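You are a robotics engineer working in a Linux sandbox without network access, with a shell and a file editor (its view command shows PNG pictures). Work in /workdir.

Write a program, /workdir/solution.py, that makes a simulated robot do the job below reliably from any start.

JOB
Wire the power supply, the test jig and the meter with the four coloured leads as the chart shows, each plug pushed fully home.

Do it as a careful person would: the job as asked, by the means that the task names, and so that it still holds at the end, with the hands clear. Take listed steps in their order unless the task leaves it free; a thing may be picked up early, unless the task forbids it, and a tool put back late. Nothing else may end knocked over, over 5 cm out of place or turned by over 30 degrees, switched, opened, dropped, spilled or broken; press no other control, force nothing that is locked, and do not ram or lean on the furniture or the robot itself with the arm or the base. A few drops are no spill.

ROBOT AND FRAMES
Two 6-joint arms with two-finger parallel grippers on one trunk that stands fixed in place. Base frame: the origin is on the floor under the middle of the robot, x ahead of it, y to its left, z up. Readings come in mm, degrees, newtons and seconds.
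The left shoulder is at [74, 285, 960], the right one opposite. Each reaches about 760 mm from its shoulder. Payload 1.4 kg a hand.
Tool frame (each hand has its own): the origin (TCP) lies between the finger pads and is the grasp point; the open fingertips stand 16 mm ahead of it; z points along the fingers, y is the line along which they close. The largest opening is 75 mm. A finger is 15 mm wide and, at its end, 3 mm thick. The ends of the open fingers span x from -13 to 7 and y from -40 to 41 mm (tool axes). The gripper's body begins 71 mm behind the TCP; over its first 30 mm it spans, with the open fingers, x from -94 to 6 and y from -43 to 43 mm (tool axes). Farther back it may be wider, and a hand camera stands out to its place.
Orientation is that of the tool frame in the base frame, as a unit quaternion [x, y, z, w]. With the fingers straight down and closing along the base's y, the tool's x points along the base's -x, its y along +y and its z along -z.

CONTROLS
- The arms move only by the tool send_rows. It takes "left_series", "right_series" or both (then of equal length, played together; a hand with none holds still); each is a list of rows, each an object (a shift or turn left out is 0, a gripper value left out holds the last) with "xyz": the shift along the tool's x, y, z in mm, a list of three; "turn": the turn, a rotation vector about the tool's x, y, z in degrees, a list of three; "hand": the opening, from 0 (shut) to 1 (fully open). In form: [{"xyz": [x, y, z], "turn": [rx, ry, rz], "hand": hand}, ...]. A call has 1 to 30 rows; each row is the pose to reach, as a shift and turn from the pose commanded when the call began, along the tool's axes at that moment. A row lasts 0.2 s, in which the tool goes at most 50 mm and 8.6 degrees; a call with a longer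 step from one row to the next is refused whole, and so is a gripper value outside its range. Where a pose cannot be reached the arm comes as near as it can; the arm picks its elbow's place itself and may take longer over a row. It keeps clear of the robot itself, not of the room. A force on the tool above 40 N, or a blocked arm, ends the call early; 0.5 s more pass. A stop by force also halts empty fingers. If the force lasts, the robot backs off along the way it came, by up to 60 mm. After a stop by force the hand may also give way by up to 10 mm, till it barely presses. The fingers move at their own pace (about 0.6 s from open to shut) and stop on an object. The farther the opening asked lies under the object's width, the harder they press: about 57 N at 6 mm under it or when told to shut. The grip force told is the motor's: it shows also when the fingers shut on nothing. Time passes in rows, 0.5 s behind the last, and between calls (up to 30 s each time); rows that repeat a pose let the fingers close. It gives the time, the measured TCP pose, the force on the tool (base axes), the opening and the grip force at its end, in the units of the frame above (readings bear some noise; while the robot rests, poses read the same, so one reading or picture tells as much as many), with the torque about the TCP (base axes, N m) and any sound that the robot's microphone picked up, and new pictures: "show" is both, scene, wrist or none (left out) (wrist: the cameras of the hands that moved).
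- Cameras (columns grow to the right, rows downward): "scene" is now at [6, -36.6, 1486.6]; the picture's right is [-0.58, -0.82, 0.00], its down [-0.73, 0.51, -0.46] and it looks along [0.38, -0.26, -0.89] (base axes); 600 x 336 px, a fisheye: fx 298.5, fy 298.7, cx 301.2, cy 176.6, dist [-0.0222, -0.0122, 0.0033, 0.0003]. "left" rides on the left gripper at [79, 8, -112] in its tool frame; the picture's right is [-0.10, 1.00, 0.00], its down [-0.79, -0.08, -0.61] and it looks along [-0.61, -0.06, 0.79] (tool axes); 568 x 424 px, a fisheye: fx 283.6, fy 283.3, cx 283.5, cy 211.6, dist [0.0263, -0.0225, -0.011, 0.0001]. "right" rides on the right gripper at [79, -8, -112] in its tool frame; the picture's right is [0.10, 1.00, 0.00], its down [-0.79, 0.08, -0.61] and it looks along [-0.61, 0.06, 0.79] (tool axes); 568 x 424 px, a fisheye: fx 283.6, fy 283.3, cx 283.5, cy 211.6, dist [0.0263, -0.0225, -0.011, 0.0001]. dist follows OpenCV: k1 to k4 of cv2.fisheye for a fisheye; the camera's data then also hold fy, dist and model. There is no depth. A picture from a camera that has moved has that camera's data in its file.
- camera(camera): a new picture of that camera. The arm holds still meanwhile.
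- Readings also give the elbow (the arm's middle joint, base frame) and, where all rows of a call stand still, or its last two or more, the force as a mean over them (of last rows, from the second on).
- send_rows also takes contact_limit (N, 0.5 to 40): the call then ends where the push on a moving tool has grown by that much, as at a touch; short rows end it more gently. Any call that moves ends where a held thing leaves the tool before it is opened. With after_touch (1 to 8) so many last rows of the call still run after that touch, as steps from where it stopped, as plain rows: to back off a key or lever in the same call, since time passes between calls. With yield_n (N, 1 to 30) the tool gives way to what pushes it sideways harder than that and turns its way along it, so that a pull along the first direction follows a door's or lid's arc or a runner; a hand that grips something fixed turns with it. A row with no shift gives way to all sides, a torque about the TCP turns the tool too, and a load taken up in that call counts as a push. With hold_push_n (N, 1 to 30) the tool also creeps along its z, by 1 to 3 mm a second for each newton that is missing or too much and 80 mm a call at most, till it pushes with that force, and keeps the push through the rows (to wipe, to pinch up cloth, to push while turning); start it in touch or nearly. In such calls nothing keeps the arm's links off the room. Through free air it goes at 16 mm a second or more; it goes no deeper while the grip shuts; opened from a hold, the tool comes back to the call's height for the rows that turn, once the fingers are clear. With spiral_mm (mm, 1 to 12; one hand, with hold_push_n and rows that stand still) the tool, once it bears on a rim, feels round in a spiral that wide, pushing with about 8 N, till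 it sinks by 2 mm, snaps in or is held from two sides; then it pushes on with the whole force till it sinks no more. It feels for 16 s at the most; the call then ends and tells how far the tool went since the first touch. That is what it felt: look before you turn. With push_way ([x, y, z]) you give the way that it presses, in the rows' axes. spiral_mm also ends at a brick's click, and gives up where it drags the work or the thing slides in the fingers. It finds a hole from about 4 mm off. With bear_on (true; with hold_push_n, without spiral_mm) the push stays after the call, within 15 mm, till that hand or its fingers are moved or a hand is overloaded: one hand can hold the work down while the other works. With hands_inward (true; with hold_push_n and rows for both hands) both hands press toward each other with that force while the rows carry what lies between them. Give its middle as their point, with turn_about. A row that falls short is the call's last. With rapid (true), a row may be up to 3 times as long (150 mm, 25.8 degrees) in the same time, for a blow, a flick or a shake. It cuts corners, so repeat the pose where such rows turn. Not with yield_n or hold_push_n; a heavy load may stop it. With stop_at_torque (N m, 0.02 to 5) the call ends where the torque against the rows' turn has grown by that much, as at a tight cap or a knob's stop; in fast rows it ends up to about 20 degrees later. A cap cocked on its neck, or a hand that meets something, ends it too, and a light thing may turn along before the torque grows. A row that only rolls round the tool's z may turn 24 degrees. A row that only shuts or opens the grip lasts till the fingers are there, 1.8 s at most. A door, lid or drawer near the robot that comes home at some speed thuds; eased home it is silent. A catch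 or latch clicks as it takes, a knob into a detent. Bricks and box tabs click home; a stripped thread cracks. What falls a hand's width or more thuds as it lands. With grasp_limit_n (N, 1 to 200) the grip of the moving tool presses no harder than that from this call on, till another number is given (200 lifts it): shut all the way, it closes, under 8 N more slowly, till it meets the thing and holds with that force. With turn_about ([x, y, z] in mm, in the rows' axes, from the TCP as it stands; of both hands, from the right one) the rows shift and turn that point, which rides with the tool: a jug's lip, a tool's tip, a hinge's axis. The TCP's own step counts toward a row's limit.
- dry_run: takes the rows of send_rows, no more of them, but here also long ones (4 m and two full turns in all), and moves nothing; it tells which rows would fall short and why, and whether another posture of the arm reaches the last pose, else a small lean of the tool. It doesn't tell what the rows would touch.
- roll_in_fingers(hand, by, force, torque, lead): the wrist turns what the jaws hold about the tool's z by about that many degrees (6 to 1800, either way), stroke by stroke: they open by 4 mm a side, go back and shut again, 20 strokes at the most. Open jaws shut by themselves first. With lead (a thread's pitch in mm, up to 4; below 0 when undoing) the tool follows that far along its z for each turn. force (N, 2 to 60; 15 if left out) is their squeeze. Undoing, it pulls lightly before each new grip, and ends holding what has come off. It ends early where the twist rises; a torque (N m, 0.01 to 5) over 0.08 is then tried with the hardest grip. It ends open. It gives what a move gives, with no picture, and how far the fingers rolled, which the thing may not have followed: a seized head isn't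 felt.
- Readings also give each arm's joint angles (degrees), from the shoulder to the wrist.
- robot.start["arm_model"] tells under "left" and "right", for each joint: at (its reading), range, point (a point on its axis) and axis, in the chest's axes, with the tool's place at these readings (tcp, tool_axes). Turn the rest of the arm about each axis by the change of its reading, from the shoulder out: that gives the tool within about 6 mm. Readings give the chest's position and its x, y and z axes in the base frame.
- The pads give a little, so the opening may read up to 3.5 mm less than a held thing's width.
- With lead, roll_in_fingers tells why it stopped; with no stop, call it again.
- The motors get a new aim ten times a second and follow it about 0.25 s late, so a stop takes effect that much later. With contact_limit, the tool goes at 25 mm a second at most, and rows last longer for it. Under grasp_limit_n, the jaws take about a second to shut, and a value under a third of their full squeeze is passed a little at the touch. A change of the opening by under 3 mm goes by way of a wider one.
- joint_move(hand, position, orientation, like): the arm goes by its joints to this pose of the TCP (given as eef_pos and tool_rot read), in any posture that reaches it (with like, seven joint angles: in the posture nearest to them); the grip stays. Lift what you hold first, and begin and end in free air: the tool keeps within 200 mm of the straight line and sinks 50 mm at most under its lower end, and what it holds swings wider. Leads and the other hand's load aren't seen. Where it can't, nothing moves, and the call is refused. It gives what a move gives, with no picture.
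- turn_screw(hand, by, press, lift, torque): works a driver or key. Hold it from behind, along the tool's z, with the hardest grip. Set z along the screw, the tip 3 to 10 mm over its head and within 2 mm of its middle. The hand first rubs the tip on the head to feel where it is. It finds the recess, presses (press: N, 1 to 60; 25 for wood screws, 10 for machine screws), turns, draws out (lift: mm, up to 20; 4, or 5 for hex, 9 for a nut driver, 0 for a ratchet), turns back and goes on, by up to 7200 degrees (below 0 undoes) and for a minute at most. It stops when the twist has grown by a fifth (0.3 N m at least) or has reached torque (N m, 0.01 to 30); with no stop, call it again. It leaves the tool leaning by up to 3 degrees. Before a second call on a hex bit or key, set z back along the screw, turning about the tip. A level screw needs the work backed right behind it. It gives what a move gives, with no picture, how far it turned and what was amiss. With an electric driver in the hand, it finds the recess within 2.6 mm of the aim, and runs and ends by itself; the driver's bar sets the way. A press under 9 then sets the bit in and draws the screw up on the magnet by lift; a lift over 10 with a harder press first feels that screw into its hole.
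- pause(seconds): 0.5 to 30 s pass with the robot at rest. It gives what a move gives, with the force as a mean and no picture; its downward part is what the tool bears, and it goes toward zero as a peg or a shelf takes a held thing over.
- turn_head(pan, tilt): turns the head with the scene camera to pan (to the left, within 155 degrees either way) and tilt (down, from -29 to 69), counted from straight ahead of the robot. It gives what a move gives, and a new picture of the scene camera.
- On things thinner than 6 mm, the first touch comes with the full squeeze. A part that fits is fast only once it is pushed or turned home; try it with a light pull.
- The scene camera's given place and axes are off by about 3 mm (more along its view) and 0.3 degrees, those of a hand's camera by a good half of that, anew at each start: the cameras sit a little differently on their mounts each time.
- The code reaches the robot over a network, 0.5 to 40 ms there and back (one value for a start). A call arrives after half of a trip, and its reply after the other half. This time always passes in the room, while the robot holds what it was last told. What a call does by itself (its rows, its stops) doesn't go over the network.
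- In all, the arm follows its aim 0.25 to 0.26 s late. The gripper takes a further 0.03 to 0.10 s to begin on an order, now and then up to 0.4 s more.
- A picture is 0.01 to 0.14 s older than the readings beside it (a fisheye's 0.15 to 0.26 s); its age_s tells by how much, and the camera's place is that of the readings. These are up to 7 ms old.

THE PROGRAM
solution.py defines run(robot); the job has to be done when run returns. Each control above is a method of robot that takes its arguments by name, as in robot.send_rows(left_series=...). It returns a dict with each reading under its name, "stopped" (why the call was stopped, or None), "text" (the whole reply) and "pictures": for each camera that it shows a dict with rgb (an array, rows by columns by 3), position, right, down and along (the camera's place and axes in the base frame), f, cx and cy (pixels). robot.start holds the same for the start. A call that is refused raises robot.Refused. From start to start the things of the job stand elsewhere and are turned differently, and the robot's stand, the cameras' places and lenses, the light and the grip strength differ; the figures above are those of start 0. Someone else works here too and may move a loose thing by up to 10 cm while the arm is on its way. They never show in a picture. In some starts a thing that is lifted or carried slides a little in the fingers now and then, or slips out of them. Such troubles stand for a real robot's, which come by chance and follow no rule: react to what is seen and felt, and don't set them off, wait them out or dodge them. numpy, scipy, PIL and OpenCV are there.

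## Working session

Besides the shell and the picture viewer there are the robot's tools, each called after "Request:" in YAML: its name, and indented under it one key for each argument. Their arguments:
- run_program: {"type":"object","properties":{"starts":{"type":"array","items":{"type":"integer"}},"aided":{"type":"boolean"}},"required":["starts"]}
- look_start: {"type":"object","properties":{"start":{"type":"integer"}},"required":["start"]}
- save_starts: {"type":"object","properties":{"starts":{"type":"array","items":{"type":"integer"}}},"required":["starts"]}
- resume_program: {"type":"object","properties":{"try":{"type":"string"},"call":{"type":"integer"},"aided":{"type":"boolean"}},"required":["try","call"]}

Start 0 reads:
t: 0.0
left_eef_pos: [269.3, 29.0, 1001.7]
left_tool_rot: [0.008, 1.0, -0.008, -0.002]
left_ft_force: [0.2, -0.6, -0.5]
left_ft_torque: [-0.03, 0.01, 0.02]
left_opening: 75.0
left_gripper_force: 0.0
left_joint angles: [46.7, 22.2, 0.0, 73.1, 84.2, 89.3, 45.8]
left_elbow: [142.1, 212.9, 1205.0]
right_eef_pos: [216.4, -506.0, 997.0]
right_tool_rot: [0.007, 1.0, -0.005, 0.002]
right_ft_force: [0.2, 0.2, 0.3]
right_ft_torque: [0.0, -0.01, 0.0]
right_opening: 75.0
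right_gripper_force: 0.2
right_joint angles: [-45.6, 3.0, 0.0, 97.7, 78.8, 90.3, -44.8]
right_elbow: [83.1, -324.0, 1223.9]
chest position: [0.1, 0.1, 960.1]
chest axes: [[1.0, -0.0004, 0.0], [0.0004, 1.0, 0.0], [0.0, 0.0, 1.0]]
head pan, tilt: [-35.1, 62.6]
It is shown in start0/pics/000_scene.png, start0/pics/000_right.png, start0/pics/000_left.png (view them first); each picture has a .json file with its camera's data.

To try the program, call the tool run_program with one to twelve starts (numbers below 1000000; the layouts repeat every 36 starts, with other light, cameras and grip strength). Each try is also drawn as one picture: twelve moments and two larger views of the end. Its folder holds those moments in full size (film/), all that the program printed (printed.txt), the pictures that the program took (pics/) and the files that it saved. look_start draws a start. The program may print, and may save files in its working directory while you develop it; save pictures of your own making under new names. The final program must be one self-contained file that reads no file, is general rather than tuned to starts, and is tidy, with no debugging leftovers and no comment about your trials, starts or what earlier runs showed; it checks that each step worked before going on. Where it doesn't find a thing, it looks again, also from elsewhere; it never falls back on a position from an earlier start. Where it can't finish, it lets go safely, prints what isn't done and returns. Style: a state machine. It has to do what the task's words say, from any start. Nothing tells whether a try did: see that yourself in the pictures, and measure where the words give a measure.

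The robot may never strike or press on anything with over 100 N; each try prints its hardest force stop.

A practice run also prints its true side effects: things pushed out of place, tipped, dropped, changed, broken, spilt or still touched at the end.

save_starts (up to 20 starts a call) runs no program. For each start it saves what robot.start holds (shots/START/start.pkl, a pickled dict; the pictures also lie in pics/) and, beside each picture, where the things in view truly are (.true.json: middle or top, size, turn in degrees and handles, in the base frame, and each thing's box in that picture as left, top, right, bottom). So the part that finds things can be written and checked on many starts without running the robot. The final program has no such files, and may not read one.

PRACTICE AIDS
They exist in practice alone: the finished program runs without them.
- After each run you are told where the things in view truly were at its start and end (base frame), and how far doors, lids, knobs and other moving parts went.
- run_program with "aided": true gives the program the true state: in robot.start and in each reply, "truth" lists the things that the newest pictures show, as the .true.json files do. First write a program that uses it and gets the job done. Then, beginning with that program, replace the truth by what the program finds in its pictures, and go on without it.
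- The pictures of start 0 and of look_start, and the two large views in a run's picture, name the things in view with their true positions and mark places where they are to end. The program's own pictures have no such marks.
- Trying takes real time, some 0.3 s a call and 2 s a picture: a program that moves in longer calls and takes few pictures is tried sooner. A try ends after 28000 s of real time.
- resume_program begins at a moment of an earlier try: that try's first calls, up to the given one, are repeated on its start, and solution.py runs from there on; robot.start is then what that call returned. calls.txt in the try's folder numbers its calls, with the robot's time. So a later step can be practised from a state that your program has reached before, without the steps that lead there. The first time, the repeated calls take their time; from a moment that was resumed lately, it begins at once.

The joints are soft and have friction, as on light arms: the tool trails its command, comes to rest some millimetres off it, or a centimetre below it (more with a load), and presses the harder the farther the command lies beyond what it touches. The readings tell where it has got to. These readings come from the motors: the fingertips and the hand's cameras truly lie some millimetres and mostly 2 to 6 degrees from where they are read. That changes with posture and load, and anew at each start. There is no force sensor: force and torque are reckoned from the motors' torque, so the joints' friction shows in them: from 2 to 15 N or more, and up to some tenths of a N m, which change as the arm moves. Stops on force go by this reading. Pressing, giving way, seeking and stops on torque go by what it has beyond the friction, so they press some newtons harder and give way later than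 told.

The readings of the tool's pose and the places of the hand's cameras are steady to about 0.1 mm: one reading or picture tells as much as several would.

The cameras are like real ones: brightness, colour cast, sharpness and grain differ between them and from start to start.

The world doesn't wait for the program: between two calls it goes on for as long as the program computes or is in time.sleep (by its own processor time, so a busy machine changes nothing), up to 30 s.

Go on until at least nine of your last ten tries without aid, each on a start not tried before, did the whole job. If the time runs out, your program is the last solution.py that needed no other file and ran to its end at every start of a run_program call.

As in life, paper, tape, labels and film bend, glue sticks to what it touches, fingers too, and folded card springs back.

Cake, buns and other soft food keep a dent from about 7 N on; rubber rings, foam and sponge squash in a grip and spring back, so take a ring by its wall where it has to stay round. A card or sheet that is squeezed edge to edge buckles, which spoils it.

```bash
cd /workdir; ls -laR . | head -50; cat start0/pics/*.json; nproc; free -g; python3 -c "import cv2, scipy, numpy; print(cv2.__version__, scipy.__version__, numpy.__version__)"; pip list 2>/dev/null | head -80
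```

```text
.:
total 16
drwxr-xr-x  4 agent agent 4096 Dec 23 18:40 .
drwxr-xr-x 22 root  root  4096 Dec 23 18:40 ..
drwxr-xr-x  2 agent agent 4096 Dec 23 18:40 pics
drwxr-xr-x  3 agent agent 4096 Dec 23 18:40 start0

./pics:
total 8
drwxr-xr-x 2 agent agent 4096 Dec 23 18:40 .
drwxr-xr-x 4 agent agent 4096 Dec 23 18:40 ..

./start0:
total 12
drwxr-xr-x 3 agent agent 4096 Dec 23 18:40 .
drwxr-xr-x 4 agent agent 4096 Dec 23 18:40 ..
drwxr-xr-x 2 agent agent 4096 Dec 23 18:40 pics

./start0/pics:
total 1068
drwxr-xr-x 2 agent agent   4096 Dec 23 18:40 .
drwxr-xr-x 3 agent agent   4096 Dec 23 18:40 ..
-rw-r--r-- 1 agent agent    271 Jan  1  1970 000_left.json
-rw-r--r-- 1 agent agent 376681 Jan  1  1970 000_left.png
-rw-r--r-- 1 agent agent    273 Jan  1  1970 000_right.json
-rw-r--r-- 1 agent agent 338258 Jan  1  1970 000_right.png
-rw-r--r-- 1 agent agent    272 Jan  1  1970 000_scene.json
-rw-r--r-- 1 agent agent 352337 Jan  1  1970 000_scene.png
{"position": [190.5, 40.2, 1113.8], "right": [0.1133, 0.9935, -0.016], "down": [0.7874, -0.0799, 0.6113], "along": [0.606, -0.0819, -0.7913], "f": 283.6, "cx": 283.5, "cy": 211.6, "fy": 283.3, "dist": [0.0263, -0.0225, -0.011, 0.0001], "model": "fisheye", "age_s": 0.192}{"position": [136.5, -511.4, 1109.4], "right": [-0.0825, 0.9965, -0.0108], "down": [0.7865, 0.0718, 0.6134], "along": [0.6121, 0.0421, -0.7897], "f": 283.6, "cx": 283.5, "cy": 211.6, "fy": 283.3, "dist": [0.0263, -0.0225, -0.011, 0.0001], "model": "fisheye", "age_s": 0.16}{"position": [6.0, -36.6, 1486.6], "right": [-0.5751, -0.8181, 0.0], "down": [-0.7265, 0.5108, -0.4597], "along": [0.3761, -0.2644, -0.8881], "f": 298.5, "cx": 301.2, "cy": 176.6, "fy": 298.7, "dist": [-0.0222, -0.0122, 0.0033, 0.0003], "model": "fisheye", "age_s": 0.179}2
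               total        used        free      shared  buff/cache   available
Mem:               3           0           3           0           0           3
Swap:              0           0           0
4.12.0 1.16.1 2.3.5
```

View /workdir/start0/pics/000_scene.png

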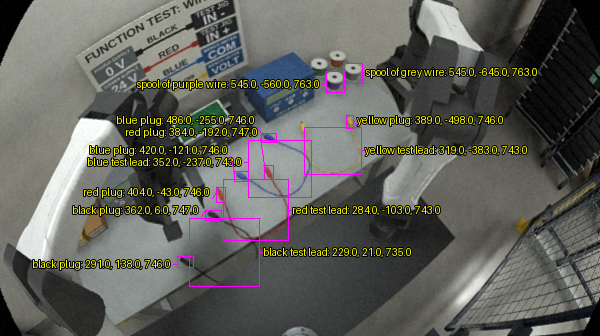

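View /workdir/start0/pics/000_right.png

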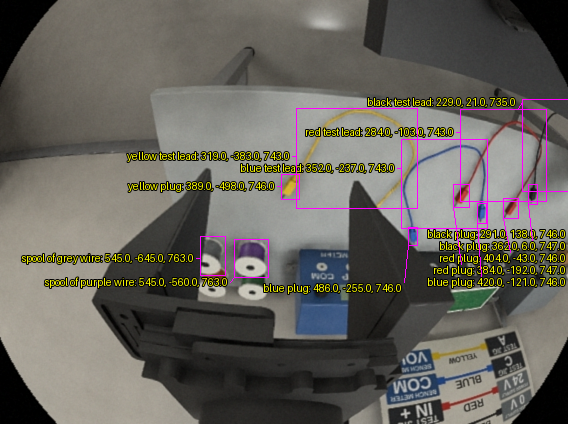

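View /workdir/start0/pics/000_left.png

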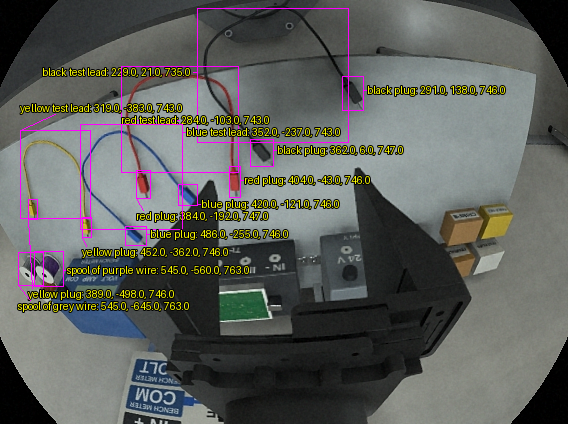

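Request:
save_starts:
  starts: [0,1,2,3,4,5,6,7,8,9,10,11,12,13,14,15,16,17,18,19]

```text
shots/0: start.pkl, pics/000_scene.true.json, pics/000_right.true.json, pics/000_left.true.json
shots/1: start.pkl, pics/000_scene.true.json, pics/000_right.true.json, pics/000_left.true.json
shots/2: start.pkl, pics/000_scene.true.json, pics/000_right.true.json, pics/000_left.true.json
shots/3: start.pkl, pics/000_scene.true.json, pics/000_right.true.json, pics/000_left.true.json
shots/4: start.pkl, pics/000_scene.true.json, pics/000_right.true.json, pics/000_left.true.json
shots/5: start.pkl, pics/000_scene.true.json, pics/000_right.true.json, pics/000_left.true.json
shots/6: start.pkl, pics/000_scene.true.json, pics/000_right.true.json, pics/000_left.true.json
shots/7: start.pkl, pics/000_scene.true.json, pics/000_right.true.json, pics/000_left.true.json
shots/8: start.pkl, pics/000_scene.true.json, pics/000_right.true.json, pics/000_left.true.json
shots/9: start.pkl, pics/000_scene.true.json, pics/000_right.true.json, pics/000_left.true.json
shots/10: start.pkl, pics/000_scene.true.json, pics/000_right.true.json, pics/000_left.true.json
shots/11: start.pkl, pics/000_scene.true.json, pics/000_right.true.json, pics/000_left.true.json
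shots/12: start.pkl, pics/000_scene.true.json, pics/000_right.true.json, pics/000_left.true.json
shots/13: start.pkl, pics/000_scene.true.json, pics/000_right.true.json, pics/000_left.true.json
shots/14: start.pkl, pics/000_scene.true.json, pics/000_right.true.json, pics/000_left.true.json
shots/15: start.pkl, pics/000_scene.true.json, pics/000_right.true.json, pics/000_left.true.json
shots/16: start.pkl, pics/000_scene.true.json, pics/000_right.true.json, pics/000_left.true.json
shots/17: start.pkl, pics/000_scene.true.json, pics/000_right.true.json, pics/000_left.true.json
shots/18: start.pkl, pics/000_scene.true.json, pics/000_right.true.json, pics/000_left.true.json
shots/19: start.pkl, pics/000_scene.true.json, pics/000_right.true.json, pics/000_left.true.json
```

Request:
look_start:
  start: 1

```text
t: 0.0
left_eef_pos: [304.2, 145.5, 1000.4]
left_tool_rot: [0.005, 1.0, 0.002, 0.007]
left_ft_force: [-0.2, 0.8, -1.2]
left_ft_torque: [-0.01, -0.01, 0.02]
left_opening: 74.9
left_gripper_force: 0.0
left_joint angles: [28.6, 11.7, 0.0, 87.0, 80.8, 90.7, 28.0]
left_elbow: [125.0, 265.2, 1219.0]
right_eef_pos: [256.4, -90.8, 998.7]
right_tool_rot: [-0.008, 1.0, 0.0, 0.002]
right_ft_force: [0.9, -1.0, 0.1]
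right_ft_torque: [-0.01, 0.0, -0.02]
right_opening: 74.9
right_gripper_force: 0.1
right_joint angles: [41.2, 10.4, 0.0, 89.0, 80.5, 90.1, 40.3]
right_elbow: [111.1, -256.1, 1220.1]
chest position: [-0.0, 0.1, 960.0]
chest axes: [[1.0, -0.0004, 0.0], [0.0004, 1.0, 0.0], [0.0, 0.0, 1.0]]
head pan, tilt: [-14.4, 64.9]
pictures: runs/002_start1/pics/000_scene.png, runs/002_start1/pics/000_right.png, runs/002_start1/pics/000_left.png
```

Request:
save_starts:
  starts: [20,21,22,23,24,25,26,27,28,29,30,31,32,33,34,35]

```text
shots/20: start.pkl, pics/000_scene.true.json, pics/000_right.true.json, pics/000_left.true.json
shots/21: start.pkl, pics/000_scene.true.json, pics/000_right.true.json, pics/000_left.true.json
shots/22: start.pkl, pics/000_scene.true.json, pics/000_right.true.json, pics/000_left.true.json
shots/23: start.pkl, pics/000_scene.true.json, pics/000_right.true.json, pics/000_left.true.json
shots/24: start.pkl, pics/000_scene.true.json, pics/000_right.true.json, pics/000_left.true.json
shots/25: start.pkl, pics/000_scene.true.json, pics/000_right.true.json, pics/000_left.true.json
shots/26: start.pkl, pics/000_scene.true.json, pics/000_right.true.json, pics/000_left.true.json
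shots/27: start.pkl, pics/000_scene.true.json, pics/000_right.true.json, pics/000_left.true.json
shots/28: start.pkl, pics/000_scene.true.json, pics/000_right.true.json, pics/000_left.true.json
shots/29: start.pkl, pics/000_scene.true.json, pics/000_right.true.json, pics/000_left.true.json
shots/30: start.pkl, pics/000_scene.true.json, pics/000_right.true.json, pics/000_left.true.json
shots/31: start.pkl, pics/000_scene.true.json, pics/000_right.true.json, pics/000_left.true.json
shots/32: start.pkl, pics/000_scene.true.json, pics/000_right.true.json, pics/000_left.true.json
shots/33: start.pkl, pics/000_scene.true.json, pics/000_right.true.json, pics/000_left.true.json
shots/34: start.pkl, pics/000_scene.true.json, pics/000_right.true.json, pics/000_left.true.json
shots/35: start.pkl, pics/000_scene.true.json, pics/000_right.true.json, pics/000_left.true.json
```

```bash
cd /workdir; ls -R shots/0 runs; cat shots/0/pics/000_scene.true.json; echo; cat shots/0/pics/000_left.true.json; echo; python3 -c "
import pickle
d=pickle.load(open('shots/0/start.pkl','rb'))
for k,v in d.items():
    if k=='pictures':
        for c,p in v.items(): print(c,{a:(b if a!='rgb' else b.shape) for a,b in p.items()})
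    else: print(k,repr(v))
"
```

```text
runs:
002_start1

runs/002_start1:
pics

runs/002_start1/pics:
000_left.json
000_left.png
000_right.json
000_right.png
000_scene.json
000_scene.png

shots/0:
pics
start.pkl

shots/0/pics:
000_left.json
000_left.png
000_left.true.json
000_right.json
000_right.png
000_right.true.json
000_scene.json
000_scene.png
000_scene.true.json
{"time_s": 0.0, "things": [{"name": "black test lead", "centre": [229.0, 21.0, 735.0], "corners": [[212.0, -45.0, 739.0], [341.0, -5.0, 747.0], [269.0, 127.0, 747.0], [167.0, 59.0, 718.0]], "top_z": 747.0, "box": [189, 218, 259, 286]}, {"name": "black plug", "centre": [291.0, 138.0, 746.0], "size": [13.0, 13.0, 52.0], "yaw": -62.0, "tilt": 90, "foot_top_z": [740.0, 753.0], "box": [177, 256, 193, 267]}, {"name": "black plug", "centre": [362.0, 6.0, 747.0], "size": [13.0, 13.0, 52.0], "yaw": -62.0, "tilt": 89, "foot_top_z": [740.0, 753.0], "box": [205, 210, 221, 220]}, {"name": "red test lead", "centre": [284.0, -103.0, 743.0], "corners": [[361.0, -189.0, 747.0], [380.0, -40.0, 746.0], [259.0, -33.0, 742.0], [234.0, -153.0, 742.0]], "top_z": 747.0, "box": [223, 179, 288, 240]}, {"name": "red plug", "centre": [404.0, -43.0, 746.0], "size": [13.0, 13.0, 52.0], "yaw": -96.0, "tilt": 90, "foot_top_z": [740.0, 753.0], "box": [216, 187, 225, 202]}, {"name": "red plug", "centre": [384.0, -192.0, 747.0], "size": [13.0, 13.0, 52.0], "yaw": -98.0, "tilt": 89, "foot_top_z": [740.0, 753.0], "box": [264, 165, 273, 179]}, {"name": "blue test lead", "centre": [352.0, -237.0, 743.0], "corners": [[347.0, -308.0, 742.0], [464.0, -266.0, 746.0], [398.0, -131.0, 746.0], [292.0, -197.0, 742.0]], "top_z": 746.0, "box": [248, 140, 311, 197]}, {"name": "blue plug", "centre": [420.0, -121.0, 746.0], "size": [13.0, 13.0, 52.0], "yaw":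 -65.0, "tilt": 90, "foot_top_z": [740.0, 753.0], "box": [234, 171, 248, 181]}, {"name": "blue plug", "centre": [486.0, -255.0, 746.0], "size": [13.0, 13.0, 52.0], "yaw": -64.0, "tilt": 90, "foot_top_z": [740.0, 753.0], "box": [261, 133, 276, 142]}, {"name": "yellow test lead", "centre": [319.0, -383.0, 743.0], "corners": [[367.0, -488.0, 746.0], [431.0, -352.0, 746.0], [312.0, -313.0, 742.0], [261.0, -424.0, 742.0]], "top_z": 746.0, "box": [304, 127, 361, 174]}, {"name": "yellow plug", "centre": [452.0, -362.0, 746.0], "size": [13.0, 13.0, 52.0], "yaw": -115.0, "tilt": 90, "foot_top_z": [740.0, 753.0]}, {"name": "yellow plug", "centre": [389.0, -498.0, 746.0], "size": [13.0, 13.0, 52.0], "yaw": -115.0, "tilt": 90, "foot_top_z": [740.0, 753.0], "box": [346, 115, 353, 128]}, {"name": "spool of purple wire", "centre": [545.0, -560.0, 763.0], "size": [58.0, 58.0, 46.0], "yaw": -90.0, "tilt": 0, "foot_top_z": [740.0, 786.0], "box": [326, 71, 344, 92]}, {"name": "spool of grey wire", "centre": [545.0, -645.0, 763.0], "size": [58.0, 58.0, 46.0], "yaw": -90.0, "tilt": 0, "foot_top_z": [740.0, 786.0], "box": [343, 63, 362, 83]}]}
{"time_s": 0.0, "things": [{"name": "black test lead", "centre": [229.0, 21.0, 735.0], "corners": [[212.0, -45.0, 739.0], [341.0, -5.0, 747.0], [269.0, 127.0, 747.0], [167.0, 59.0, 718.0]], "top_z": 747.0, "box": [197, 8, 348, 142]}, {"name": "black plug", "centre": [291.0, 138.0, 746.0], "size": [13.0, 13.0, 52.0], "yaw": -62.0, "tilt": 90, "foot_top_z": [740.0, 753.0], "box": [342, 76, 363, 110]}, {"name": "black plug", "centre": [362.0, 6.0, 747.0], "size": [13.0, 13.0, 52.0], "yaw": -62.0, "tilt": 89, "foot_top_z": [740.0, 753.0], "box": [250, 139, 273, 166]}, {"name": "red test lead", "centre": [284.0, -103.0, 743.0], "corners": [[361.0, -189.0, 747.0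], [380.0, -40.0, 746.0], [259.0, -33.0, 742.0], [234.0, -153.0, 742.0]], "top_z": 747.0, "box": [121, 66, 238, 172]}, {"name": "red plug", "centre": [404.0, -43.0, 746.0], "size": [13.0, 13.0, 52.0], "yaw": -96.0, "tilt": 90, "foot_top_z": [740.0, 753.0], "box": [229, 166, 240, 197]}, {"name": "red plug", "centre": [384.0, -192.0, 747.0], "size": [13.0, 13.0, 52.0], "yaw": -98.0, "tilt": 89, "foot_top_z": [740.0, 753.0], "box": [136, 170, 150, 198]}, {"name": "blue test lead", "centre": [352.0, -237.0, 743.0], "corners": [[347.0, -308.0, 742.0], [464.0, -266.0, 746.0], [398.0, -131.0, 746.0], [292.0, -197.0, 742.0]], "top_z": 746.0, "box": [80, 124, 182, 229]}, {"name": "blue plug", "centre": [420.0, -121.0, 746.0], "size": [13.0, 13.0, 52.0], "yaw": -65.0, "tilt": 90, "foot_top_z": [740.0, 753.0], "box": [178, 184, 197, 205]}, {"name": "blue plug", "centre": [486.0, -255.0, 746.0], "size": [13.0, 13.0, 52.0], "yaw": -64.0, "tilt": 90, "foot_top_z": [740.0, 753.0], "box": [125, 226, 146, 245]}, {"name": "yellow test lead", "centre": [319.0, -383.0, 743.0], "corners": [[367.0, -488.0, 746.0], [431.0, -352.0, 746.0], [312.0, -313.0, 742.0], [261.0, -424.0, 742.0]], "top_z": 746.0, "box": [20, 130, 90, 218]}, {"name": "yellow plug", "centre": [452.0, -362.0, 746.0], "size": [13.0, 13.0, 52.0], "yaw": -115.0, "tilt": 90, "foot_top_z": [740.0, 753.0], "box": [82, 217, 91, 237]}, {"name": "yellow plug", "centre": [389.0, -498.0, 746.0], "size": [13.0, 13.0, 52.0], "yaw": -115.0, "tilt": 90, "foot_top_z": [740.0, 753.0], "box": [28, 199, 37, 219]}, {"name": "spool of purple wire", "centre": [545.0, -560.0, 763.0], "size": [58.0, 58.0, 46.0], "yaw": -90.0, "tilt": 0, "foot_top_z": [740.0, 786.0], "box": [34, 251, 63, 286]}, {"name": "spool of grey wire", "centre": [545.0, -645.0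, 763.0], "size": [58.0, 58.0, 46.0], "yaw": -90.0, "tilt": 0, "foot_top_z": [740.0, 786.0], "box": [18, 252, 43, 285]}]}
stopped None
text 't: 0.0\nleft_eef_pos: [269.3, 29.0, 1001.7]\nleft_tool_rot: [0.008, 1.0, -0.008, -0.002]\nleft_ft_force: [0.2, -0.6, -0.5]\nleft_ft_torque: [-0.03, 0.01, 0.02]\nleft_opening: 75.0\nleft_gripper_force: 0.0\nleft_joint angles: [46.7, 22.2, 0.0, 73.1, 84.2, 89.3, 45.8]\nleft_elbow: [142.1, 212.9, 1205.0]\nright_eef_pos: [216.4, -506.0, 997.0]\nright_tool_rot: [0.007, 1.0, -0.005, 0.002]\nright_ft_force: [0.2, 0.2, 0.3]\nright_ft_torque: [0.0, -0.01, 0.0]\nright_opening: 75.0\nright_gripper_force: 0.2\nright_joint angles: [-45.6, 3.0, 0.0, 97.7, 78.8, 90.3, -44.8]\nright_elbow: [83.1, -324.0, 1223.9]\nchest position: [0.1, 0.1, 960.1]\nchest axes: [[1.0, -0.0004, 0.0], [0.0004, 1.0, 0.0], [0.0, 0.0, 1.0]]\nhead pan, tilt: [-35.1, 62.6]'
t 0.0
left_eef_pos [269.3, 29.0, 1001.7]
left_tool_rot [0.008, 1.0, -0.008, -0.002]
left_ft_force [0.2, -0.6, -0.5]
left_ft_torque [-0.03, 0.01, 0.02]
left_opening 75.0
left_gripper_force 0.0
left_joint angles [46.7, 22.2, 0.0, 73.1, 84.2, 89.3, 45.8]
left_elbow [142.1, 212.9, 1205.0]
right_eef_pos [216.4, -506.0, 997.0]
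right_tool_rot [0.007, 1.0, -0.005, 0.002]
right_ft_force [0.2, 0.2, 0.3]
right_ft_torque [0.0, -0.01, 0.0]
right_opening 75.0
right_gripper_force 0.2
right_joint angles [-45.6, 3.0, 0.0, 97.7, 78.8, 90.3, -44.8]
right_elbow [83.1, -324.0, 1223.9]
chest position [0.1, 0.1, 960.1]
chest axes [[1.0, -0.0004, 0.0], [0.0004, 1.0, 0.0], [0.0, 0.0, 1.0]]
head pan, tilt [-35.1, 62.6]
scene {'position': array([   6. ,  -36.6, 1486.6]), 'right': array([-0.5751, -0.8181,  0.    ]), 'down': array([-0.7265,  0.5108, -0.4597]), 'along': array([ 0.3761, -0.2644, -0.8881]), 'f': 298.5, 'cx': 301.2, 'cy': 176.6, 'fy': 298.7, 'dist': array([-0.0222, -0.0122,  0.0033,  0.0003]), 'model': 'fisheye', 'age_s': 0.179, 'rgb': (336, 600, 3)}
right {'position': array([ 136.5, -511.4, 1109.4]), 'right': array([-0.0825,  0.9965, -0.0108]), 'down': array([0.7865, 0.0718, 0.6134]), 'along': array([ 0.6121,  0.0421, -0.7897]), 'f': 283.6, 'cx': 283.5, 'cy': 211.6, 'fy': 283.3, 'dist': array([ 0.0263, -0.0225, -0.011 ,  0.0001]), 'model': 'fisheye', 'age_s': 0.16, 'rgb': (424, 568, 3)}
left {'position': array([ 190.5,   40.2, 1113.8]), 'right': array([ 0.1133,  0.9935, -0.016 ]), 'down': array([ 0.7874, -0.0799,  0.6113]), 'along': array([ 0.606 , -0.0819, -0.7913]), 'f': 283.6, 'cx': 283.5, 'cy': 211.6, 'fy': 283.3, 'dist': array([ 0.0263, -0.0225, -0.011 ,  0.0001]), 'model': 'fisheye', 'age_s': 0.192, 'rgb': (424, 568, 3)}
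arm_model {'left': {'at': [46.67, 22.15, 0.0, 73.12, 84.19, 89.25, 45.81], 'range': [[-148.0, 173.0], [-88.0, 118.0], [0.0, 0.0], [2.0, 175.0], [-88.0, 88.0], [2.0, 178.0], [-118.0, 118.0]], 'point': [[60.0, 300.0, -40.9], [73.7, 285.4, 0.0], [73.7, 285.4, 0.0], [142.0, 213.0, 244.5], [313.2, 31.5, 281.7], [340.8, 2.3, 208.1], [313.6, 30.5, 172.4]], 'axis': [[0.0, 0.0, -1.0], [0.7275, 0.6861, 0.0], [0.0, 0.0, 0.0], [0.7275, 0.6861, 0.0], [0.7275, 0.6861, 0.0], [0.6861, -0.7274, 0.0094], [0.0031, 0.0158, 0.9999]], 'slides': [False, False, False, False, False, False, False], 'tcp': [269.2, 29.1, 41.6], 'tool_axes': [[-0.9999, 0.0151, 0.0028], [0.015, 0.9998, -0.0158], [-0.0031, -0.0158, -0.9999]]}, 'right': {'at': [-45.65, 2.97, 0.0, 97.68, 78.81, 90.32, -44.82], 'range': [[-148.0, 173.0], [-88.0, 118.0], [0.0, 0.0], [2.0, 175.0], [-88.0, 88.0], [2.0, 178.0], [-118.0, 118.0]], 'point': [[60.0, -300.0, -40.9], [74.0, -314.3, 0.0], [74.0, -314.3, 0.0], [83.6, -324.1, 263.6], [259.6, -504.2, 277.3], [287.7, -532.9, 203.7], [260.2, -505.0, 168.0]], 'axis': [[0.0, 0.0, 1.0], [0.7151, 0.6991, 0.0], [0.0, 0.0, 0.0], [0.7151, 0.6991, 0.0], [0.7151, 0.6991, 0.0], [-0.699, 0.715, -0.0093], [0.0025, -0.0105, -0.9999]], 'slides': [False, False, False, False, False, False, False], 'tcp': [216.5, -505.8, 36.9], 'tool_axes': [[-0.9999, 0.0144, -0.0027], [0.0144, 0.9998, -0.0105], [0.0025, -0.0105, -0.9999]]}}
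```

```bash
cd /workdir; mkdir -p dev v; cat > dev/mont.py <<'E'
import sys,cv2,numpy as np
def mont(files,out,cols=2,scale=1.0,labels=None):
    ims=[cv2.imread(f) if isinstance(f,str) else f for f in files]
    ims=[cv2.resize(i,None,fx=scale,fy=scale,interpolation=cv2.INTER_CUBIC) if scale!=1 else i.copy() for i in ims]
    h=max(i.shape[0] for i in ims); w=max(i.shape[1] for i in ims)
    rows=(len(ims)+cols-1)//cols
    M=np.zeros((rows*h,cols*w,3),np.uint8)
    for k,i in enumerate(ims):
        l=labels[k] if labels else (files[k] if isinstance(files[k],str) else str(k))
        cv2.putText(i,l[-40:],(4,14),cv2.FONT_HERSHEY_SIMPLEX,0.45,(0,255,255),1)
        M[(k//cols)*h:(k//cols)*h+i.shape[0],(k%cols)*w:(k%cols)*w+i.shape[1]]=i
    cv2.imwrite(out,M)
if __name__=='__main__':
    mont(sys.argv[4:],sys.argv[1],int(sys.argv[2]),float(sys.argv[3]))
E
python3 dev/mont.py v/a.png 3 1 shots/{0,1,2,3,4,5,6,7,8,9,10,11}/pics/000_scene.png
python3 dev/mont.py v/b.png 3 1 shots/{0,1,2,3,4,5,6,7,8}/pics/000_left.png
python3 - <<'E'
import json,glob,collections
c=collections.Counter()
for s in range(36):
    names=set()
    for cam in ['scene','left','right']:
        for t in json.load(open(f'shots/{s}/pics/000_{cam}.true.json'))['things']:
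            names.add(t['name'])
            if 'plug' not in t['name'] and 'lead' not in t['name'] and 'spool' not in t['name'] and s<4: print(s,cam,t)
    c.update(names)
print(c)
E
```

```text
Counter({'blue plug': 36, 'red test lead': 36, 'red plug': 36, 'yellow test lead': 36, 'yellow plug': 36, 'black plug': 36, 'blue test lead': 36, 'black test lead': 36, 'spool of purple wire': 7, 'spool of grey wire': 5, 'spool of green wire': 4, 'spool of orange wire': 4, 'carton of crimps': 4, 'carton of ferrules': 3, 'carton of test clips': 2, 'carton of cable ties': 2})
```

View /workdir/v/a.png

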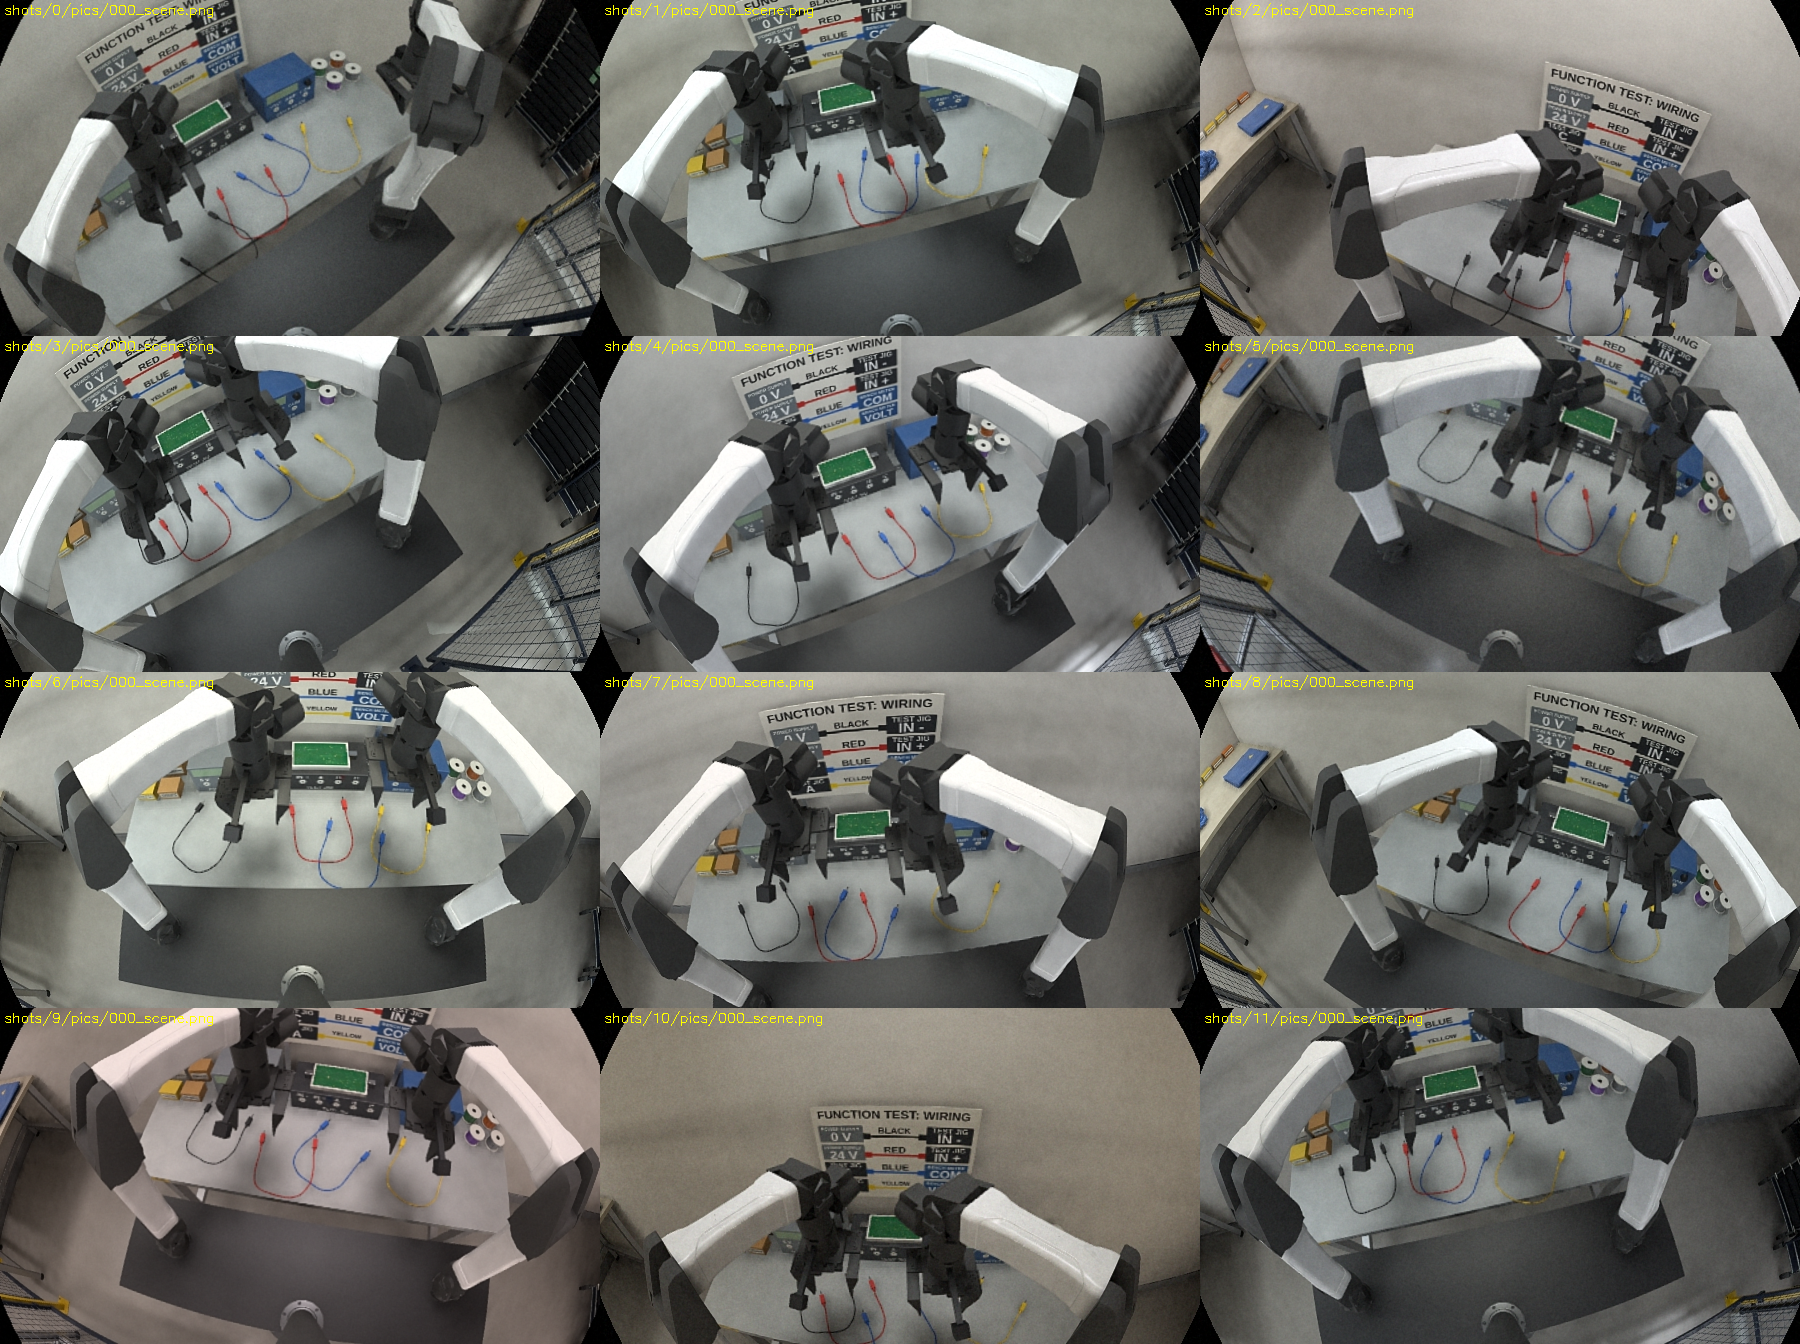

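View /workdir/v/b.png

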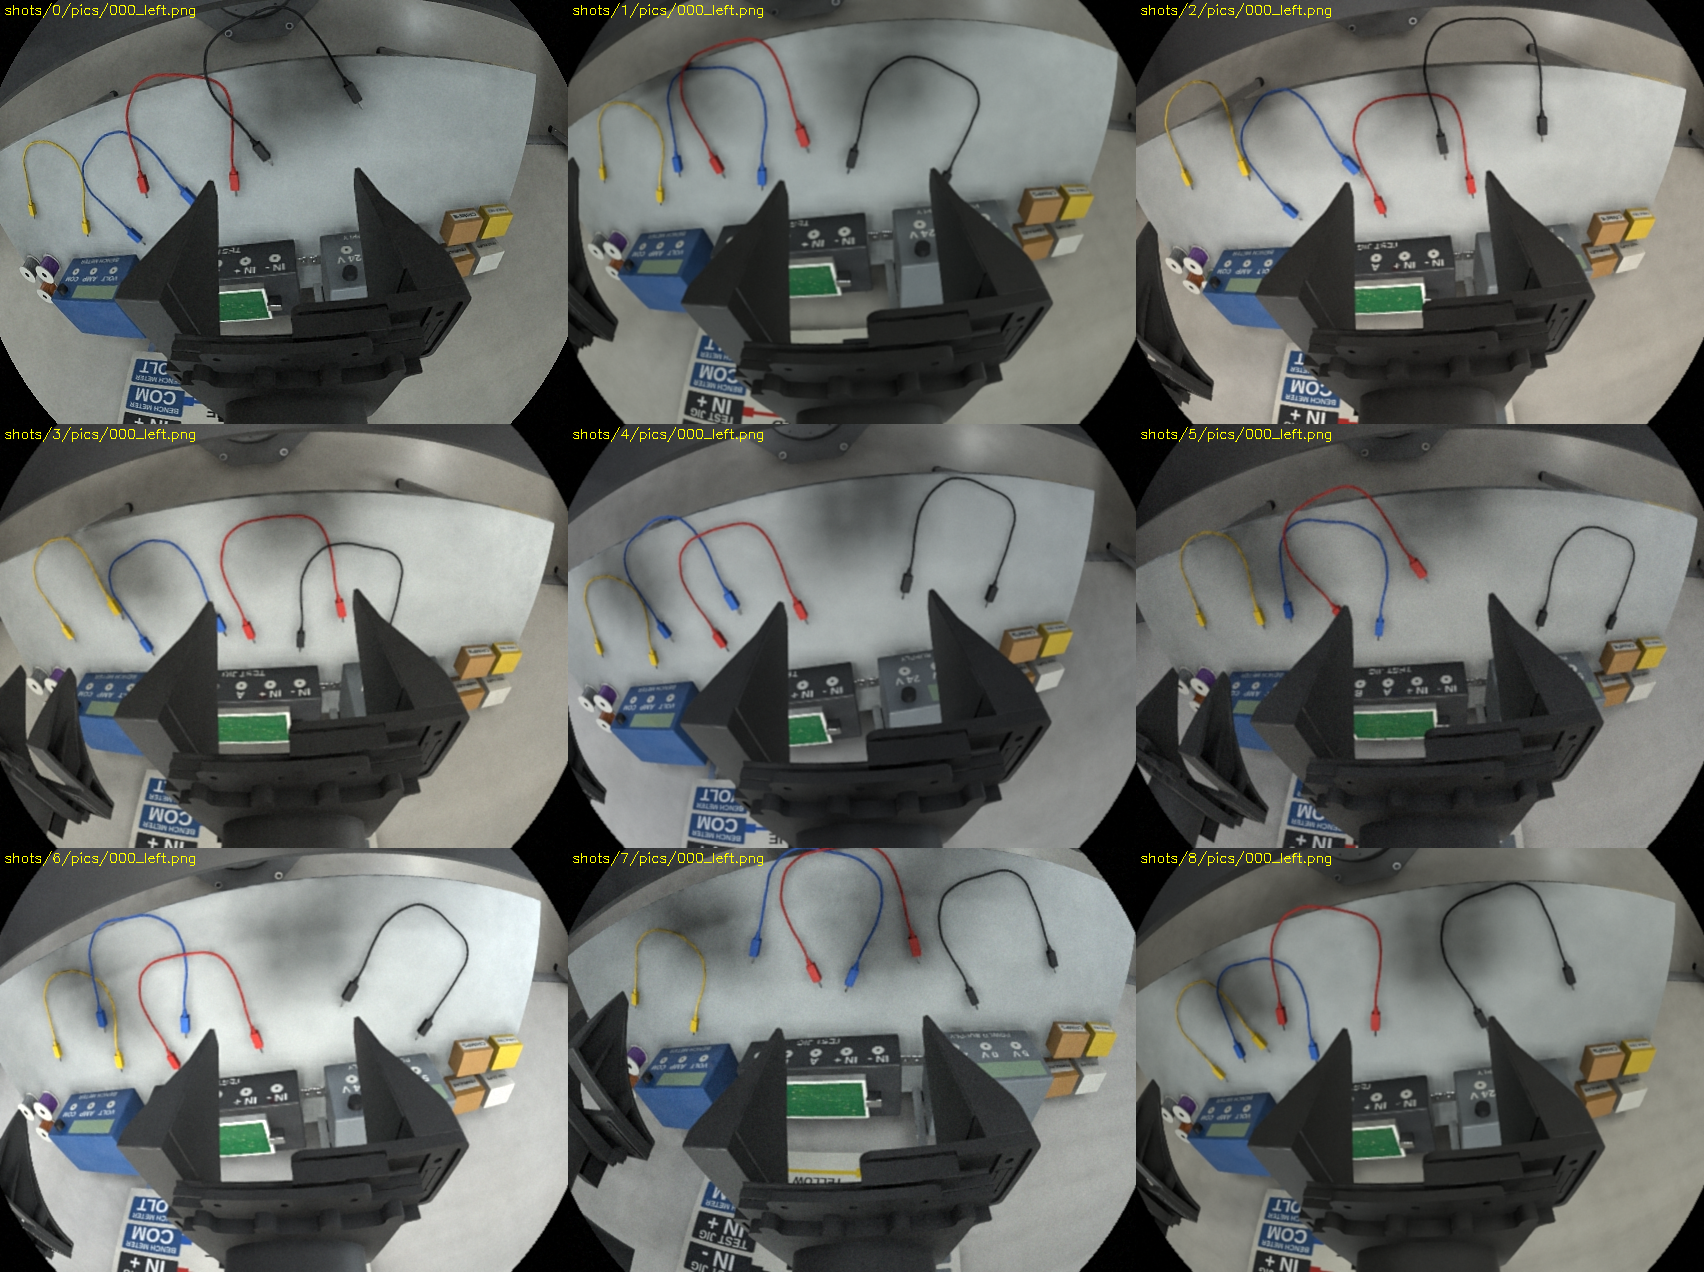

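```bash
cd /workdir; python3 - <<'E'
import json,glob,collections,pickle,numpy as np
for s in range(36):
    P={}
    for cam in ['scene','left','right']:
        for t in json.load(open(f'shots/{s}/pics/000_{cam}.true.json'))['things']:
            if 'plug' in t['name']:
                P[(t['name'],tuple(t['centre']))]=t
    d=pickle.load(open(f'shots/{s}/start.pkl','rb'))
    out=[]
    for c in ['black','red','blue','yellow']:
        out.append(' '.join('%3d,%4d,%3d/%3d'%(*t['centre'][:2],t['centre'][2],(t['yaw']+90+90)%180-90) for (n,_),t in P.items() if n.startswith(c)))
    print(s,' | '.join(out))
for s in range(0,36,3):
    d=pickle.load(open(f'shots/{s}/start.pkl','rb'))
    print(s,d['left_eef_pos'],d['right_eef_pos'],d['chest position'],d['head pan, tilt'],d['pictures']['scene']['f'],d['pictures']['left']['f'],d['pictures']['left']['cx'],d['pictures']['left']['dist'])
E
```

```text
0 291, 138,746/ 28 362,   6,747/ 28 | 404, -43,746/ -6 384,-192,747/ -8 | 420,-121,746/ 25 486,-255,746/ 26 | 452,-362,746/-25 389,-498,746/-25
1 482, 265,746/-21 428, 125,746/-21 | 384,  62,746/  6 406, -85,746/  8 | 440, -17,746/-17 390,-159,746/-18 | 444,-234,746/-31 366,-362,746/-31
2 331, 275,746/  7 352, 127,747/  8 | 427, 168,746/ 10 452,  20,746/ 10 | 371, -10,746/ 29 444,-141,746/ 29 | 345,-195,746/ -1 342,-345,746/ -1
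3 486, 254,746/ -5 473, 105,746/ -5 | 417, 169,746/ 12 449,  23,746/ 12 | 431, -23,746/ 13 466,-169,746/ 13 | 382,-202,746/ 16 424,-346,746/ 16
4 433, 277,746/-14 397, 131,746/-14 | 418, -28,746/ 12 448,-175,746/ 12 | 381,-128,746/ 11 411,-275,746/ 11 | 465,-337,746/-19 417,-479,746/-19
5 468, 413,746/ -7 449, 265,746/ -7 | 348,  71,746/ 28 413, -60,746/ 27 | 446,  -3,746/-15 395,-150,746/ -9 | 401,-213,746/ -5 388,-363,746/ -5
6 430, 303,746/-31 353, 174,746/-31 | 416,  30,746/  8 435,-119,746/  7 | 368, -74,746/-16 330,-220,747/-14 | 417,-227,746/-18 370,-369,746/-18
7 346, 435,746/ 28 417, 303,746/ 28 | 335, 211,746/ 12 365,  63,746/ 15 | 377, 117,746/-27 312, -19,746/-26 | 435,-189,746/-33 353,-315,746/-33
8 378, 369,746/ 23 438, 231,746/ 23 | 417,  73,746/-14 380, -73,746/-14 | 456, -43,746/-10 429,-191,746/ -5 | 418,-135,746/ 21 470,-276,746/ 20
9 494, 393,746/-13 461, 246,746/-13 | 411, 193,746/  3 418,  43,746/  3 | 485,  24,746/-33 404,-103,746/-33 | 473,-212,746/-20 422,-353,746/-20
10 425, 326,746/ 16 467, 182,746/ 18 | 387, 245,746/ 23 450, 108,746/ 23 | 343, 115,747/ 25 406, -21,746/ 25 | 464,-207,746/-35 378,-330,746/-35
11 445, 383,746/ 15 483, 238,746/ 15 | 465, 168,746/  4 476,  18,746/  4 | 468,  67,746/-33 386, -59,746/-33 | 419,-136,746/-34 335,-260,746/-34
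12 393, 475,746/  3 410, 327,746/ -2 | 409, 265,746/-11 356, 126,746/-19 | 428,  35,746/-13 394,-111,746/-13 | 300,-199,746/ 27 368,-333,746/ 27
13 409, 279,746/-23 351, 141,746/-23 | 435, -22,746/  9 458,-171,746/  9 | 464,-100,746/-11 427,-245,746/-15 | 425,-343,746/ 20 477,-484,746/ 20
14 476, 264,746/-19 428, 122,746/-19 | 439,  73,746/  4 446, -77,746/  1 | 466,  12,746/-31 388,-118,746/-28 | 458,-176,746/-36 369,-297,746/-36
15 404, 200,746/  5 416,  51,746/  5 | 338, 126,746/ 12 354, -21,746/  7 | 346,  14,746/ -8 325,-131,746/ -9 | 344,-190,746/  7 364,-339,746/  7
16 403, 249,746/-24 342, 112,746/-24 | 457, 177,746/ 11 486,  30,746/ 11 | 440,  76,746/  4 449, -74,746/  3 | 444,-221,746/-12 413,-368,746/-12
17 337, 263,746/ 36 409, 137,746/ 38 | 445, 188,746/-19 368,  36,747/-23 | 476, -44,746/-32 397,-172,746/-32 | 444,-252,746/-27 376,-386,746/-27
18 313, 313,746/ 18 358, 169,747/ 18 | 388, 106,746/-32 308, -21,746/-32 | 425,-100,746/-32 340,-233,747/-36 | 353,-167,746/ 21 389,-322,746/ 13
19 434, 369,746/-25 372, 233,746/-25 | 373, 162,746/ 28 443,  29,746/ 28 | 435, -27,746/  4 436,-178,746/ -1 | 412,-229,746/-22 373,-364,746/-25
20 468, 239,746/-31 391, 110,746/-31 | 476, 184,746/ -8 455,  35,746/ -8 | 381, -46,746/ 19 429,-188,746/ 19 | 353, -99,747/-21 300,-240,746/-21
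21 312, 251,746/  3 319, 101,747/  3 | 473, 214,746/-19 424,  72,746/-19 | 467,  30,746/-13 433,-116,746/-13 | 408,-222,746/-24 348,-360,746/-24
22 443, 339,746/-32 363, 213,746/-32 | 440,  67,746/ -8 418, -83,746/ -8 | 461, -35,746/  2 476,-185,746/  7 | 431,-232,747/-37 339,-349,746/-39
23 454, 399,746/  9 476, 250,746/  9 | 481,  66,746/ -8 460, -83,746/ -8 | 483, -19,746/ -9 460,-167,746/ -9 | 435,-244,746/-16 392,-388,746/-16
24 333, 348,746/ 10 360, 201,747/ 10 | 485, 257,746/-13 451, 110,746/-13 | 421,  52,746/  6 437, -97,746/  6 | 332, -71,747/-14 296,-217,746/-13
25 390, 239,747/ 33 467, 110,746/ 31 | 470, 178,746/-13 430,  30,747/-16 | 469, -32,746/ -2 463,-182,746/ -2 | 479,-248,746/ -6 464,-397,746/ -6
26 307, 288,746/ 17 352, 144,746/ 17 | 484,  54,746/-19 436, -88,746/-19 | 424, -33,746/-10 397,-181,746/-10 | 338,-121,747/  0 331,-270,746/ -3
27 421, 363,746/-12 389, 217,746/-12 | 400,  75,746/-21 345, -65,747/-21 | 405, -17,746/ 17 450,-160,746/ 18 | 377,-221,746/ 38 469,-340,746/ 38
28 360, 515,746/ 14 397, 370,746/ 14 | 411, 260,746/-26 345, 125,746/-26 | 421,  70,746/-21 367, -69,746/-21 | 343, -18,747/ 22 401,-156,746/ 23
29 434, 309,746/ -8 414, 161,746/ -8 | 379, 256,746/  0 378, 106,746/  0 | 427,  23,746/-16 386,-122,746/-16 | 374,-195,746/ 27 441,-329,746/ 27
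30 321, 246,746/ 21 377, 106,747/ 22 | 451, 183,746/-24 390,  46,746/-24 | 467, -40,746/  3 475,-190,746/  3 | 416,-251,746/  1 419,-401,746/  1
31 441, 302,746/  9 466, 154,746/ 10 | 425, 238,746/  9 445,  90,746/  8 | 408,  35,746/ -5 395,-114,746/ -5 | 396,-209,746/ 18 442,-352,746/ 18
32 471, 303,746/-19 422, 162,746/-19 | 476, 110,746/-10 450, -38,746/-10 | 428,   0,746/ -1 424,-150,746/ -2 | 475,-240,746/  2 479,-390,746/  2
33 470, 457,746/ -9 448, 308,746/ -9 | 479, 244,746/ -9 456,  95,746/ -9 | 420,  36,746/-10 393,-112,746/-10 | 421,-182,746/  5 434,-332,746/  5
34 367, 253,746/ -5 350, 104,746/ -7 | 407, 157,746/-15 355,  18,746/-11 | 407,  67,746/ -8 387, -82,746/ -7 | 467,-125,746/-24 405,-261,746/-24
35 464, 234,746/-31 387, 104,746/-29 | 459, 189,746/ -4 450,  39,746/ -3 | 451, -50,746/-38 358,-170,746/-39 | 417,-108,746/  2 421,-258,746/  2
0 [269.3, 29.0, 1001.7] [216.4, -506.0, 997.0] [0.1, 0.1, 960.1] [-35.1, 62.6] 298.5 283.6 283.5 [ 0.0263 -0.0225 -0.011   0.0001]
3 [260.2, 85.3, 999.7] [307.7, -128.4, 998.5] [0.2, -0.0, 960.0] [-31.4, 68.8] 298.5 283.6 283.5 [ 0.0263 -0.0225 -0.011   0.0001]
6 [257.7, 81.5, 1000.8] [282.4, -176.2, 1023.6] [-0.0, -0.1, 959.9] [0.4, 68.8] 298.5 283.6 283.5 [ 0.0263 -0.0225 -0.011   0.0001]
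9 [294.7, 151.0, 998.7] [294.1, -153.3, 998.3] [0.0, 0.1, 960.1] [9.6, 68.8] 298.5 283.6 283.5 [ 0.0263 -0.0225 -0.011   0.0001]
12 [288.1, 171.3, 997.8] [258.9, -85.4, 999.3] [-0.2, 0.1, 960.1] [24.3, 68.8] 298.5 283.6 283.5 [ 0.0263 -0.0225 -0.011   0.0001]
15 [269.5, 45.1, 1001.0] [285.6, -170.4, 998.5] [-0.0, 0.0, 960.0] [-10.1, 68.8] 298.5 283.6 283.5 [ 0.0263 -0.0225 -0.011   0.0001]
18 [266.4, 46.8, 1000.6] [295.5, -153.2, 998.2] [-0.1, 0.1, 960.1] [11.9, 56.9] 298.5 283.6 283.5 [ 0.0263 -0.0225 -0.011   0.0001]
21 [309.4, 118.6, 1000.1] [303.1, -138.5, 998.1] [0.2, 0.1, 959.9] [-2.6, 68.8] 298.5 283.6 283.5 [ 0.0263 -0.0225 -0.011   0.0001]
24 [280.0, 179.1, 999.0] [259.6, -86.3, 998.5] [-0.1, 0.0, 959.9] [15.9, 56.8] 298.5 283.6 283.5 [ 0.0263 -0.0225 -0.011   0.0001]
27 [299.4, 143.8, 999.3] [262.6, -461.0, 996.1] [0.0, -0.0, 959.9] [-24.1, 68.8] 298.5 283.6 283.5 [ 0.0263 -0.0225 -0.011   0.0001]
30 [296.3, 152.7, 1001.0] [308.6, -128.6, 998.5] [-0.0, -0.0, 959.9] [20.5, 55.2] 298.5 283.6 283.5 [ 0.0263 -0.0225 -0.011   0.0001]
33 [300.2, 143.5, 998.5] [280.5, -435.5, 994.7] [0.0, 0.0, 960.0] [5.1, 46.7] 298.5 283.6 283.5 [ 0.0263 -0.0225 -0.011   0.0001]
```

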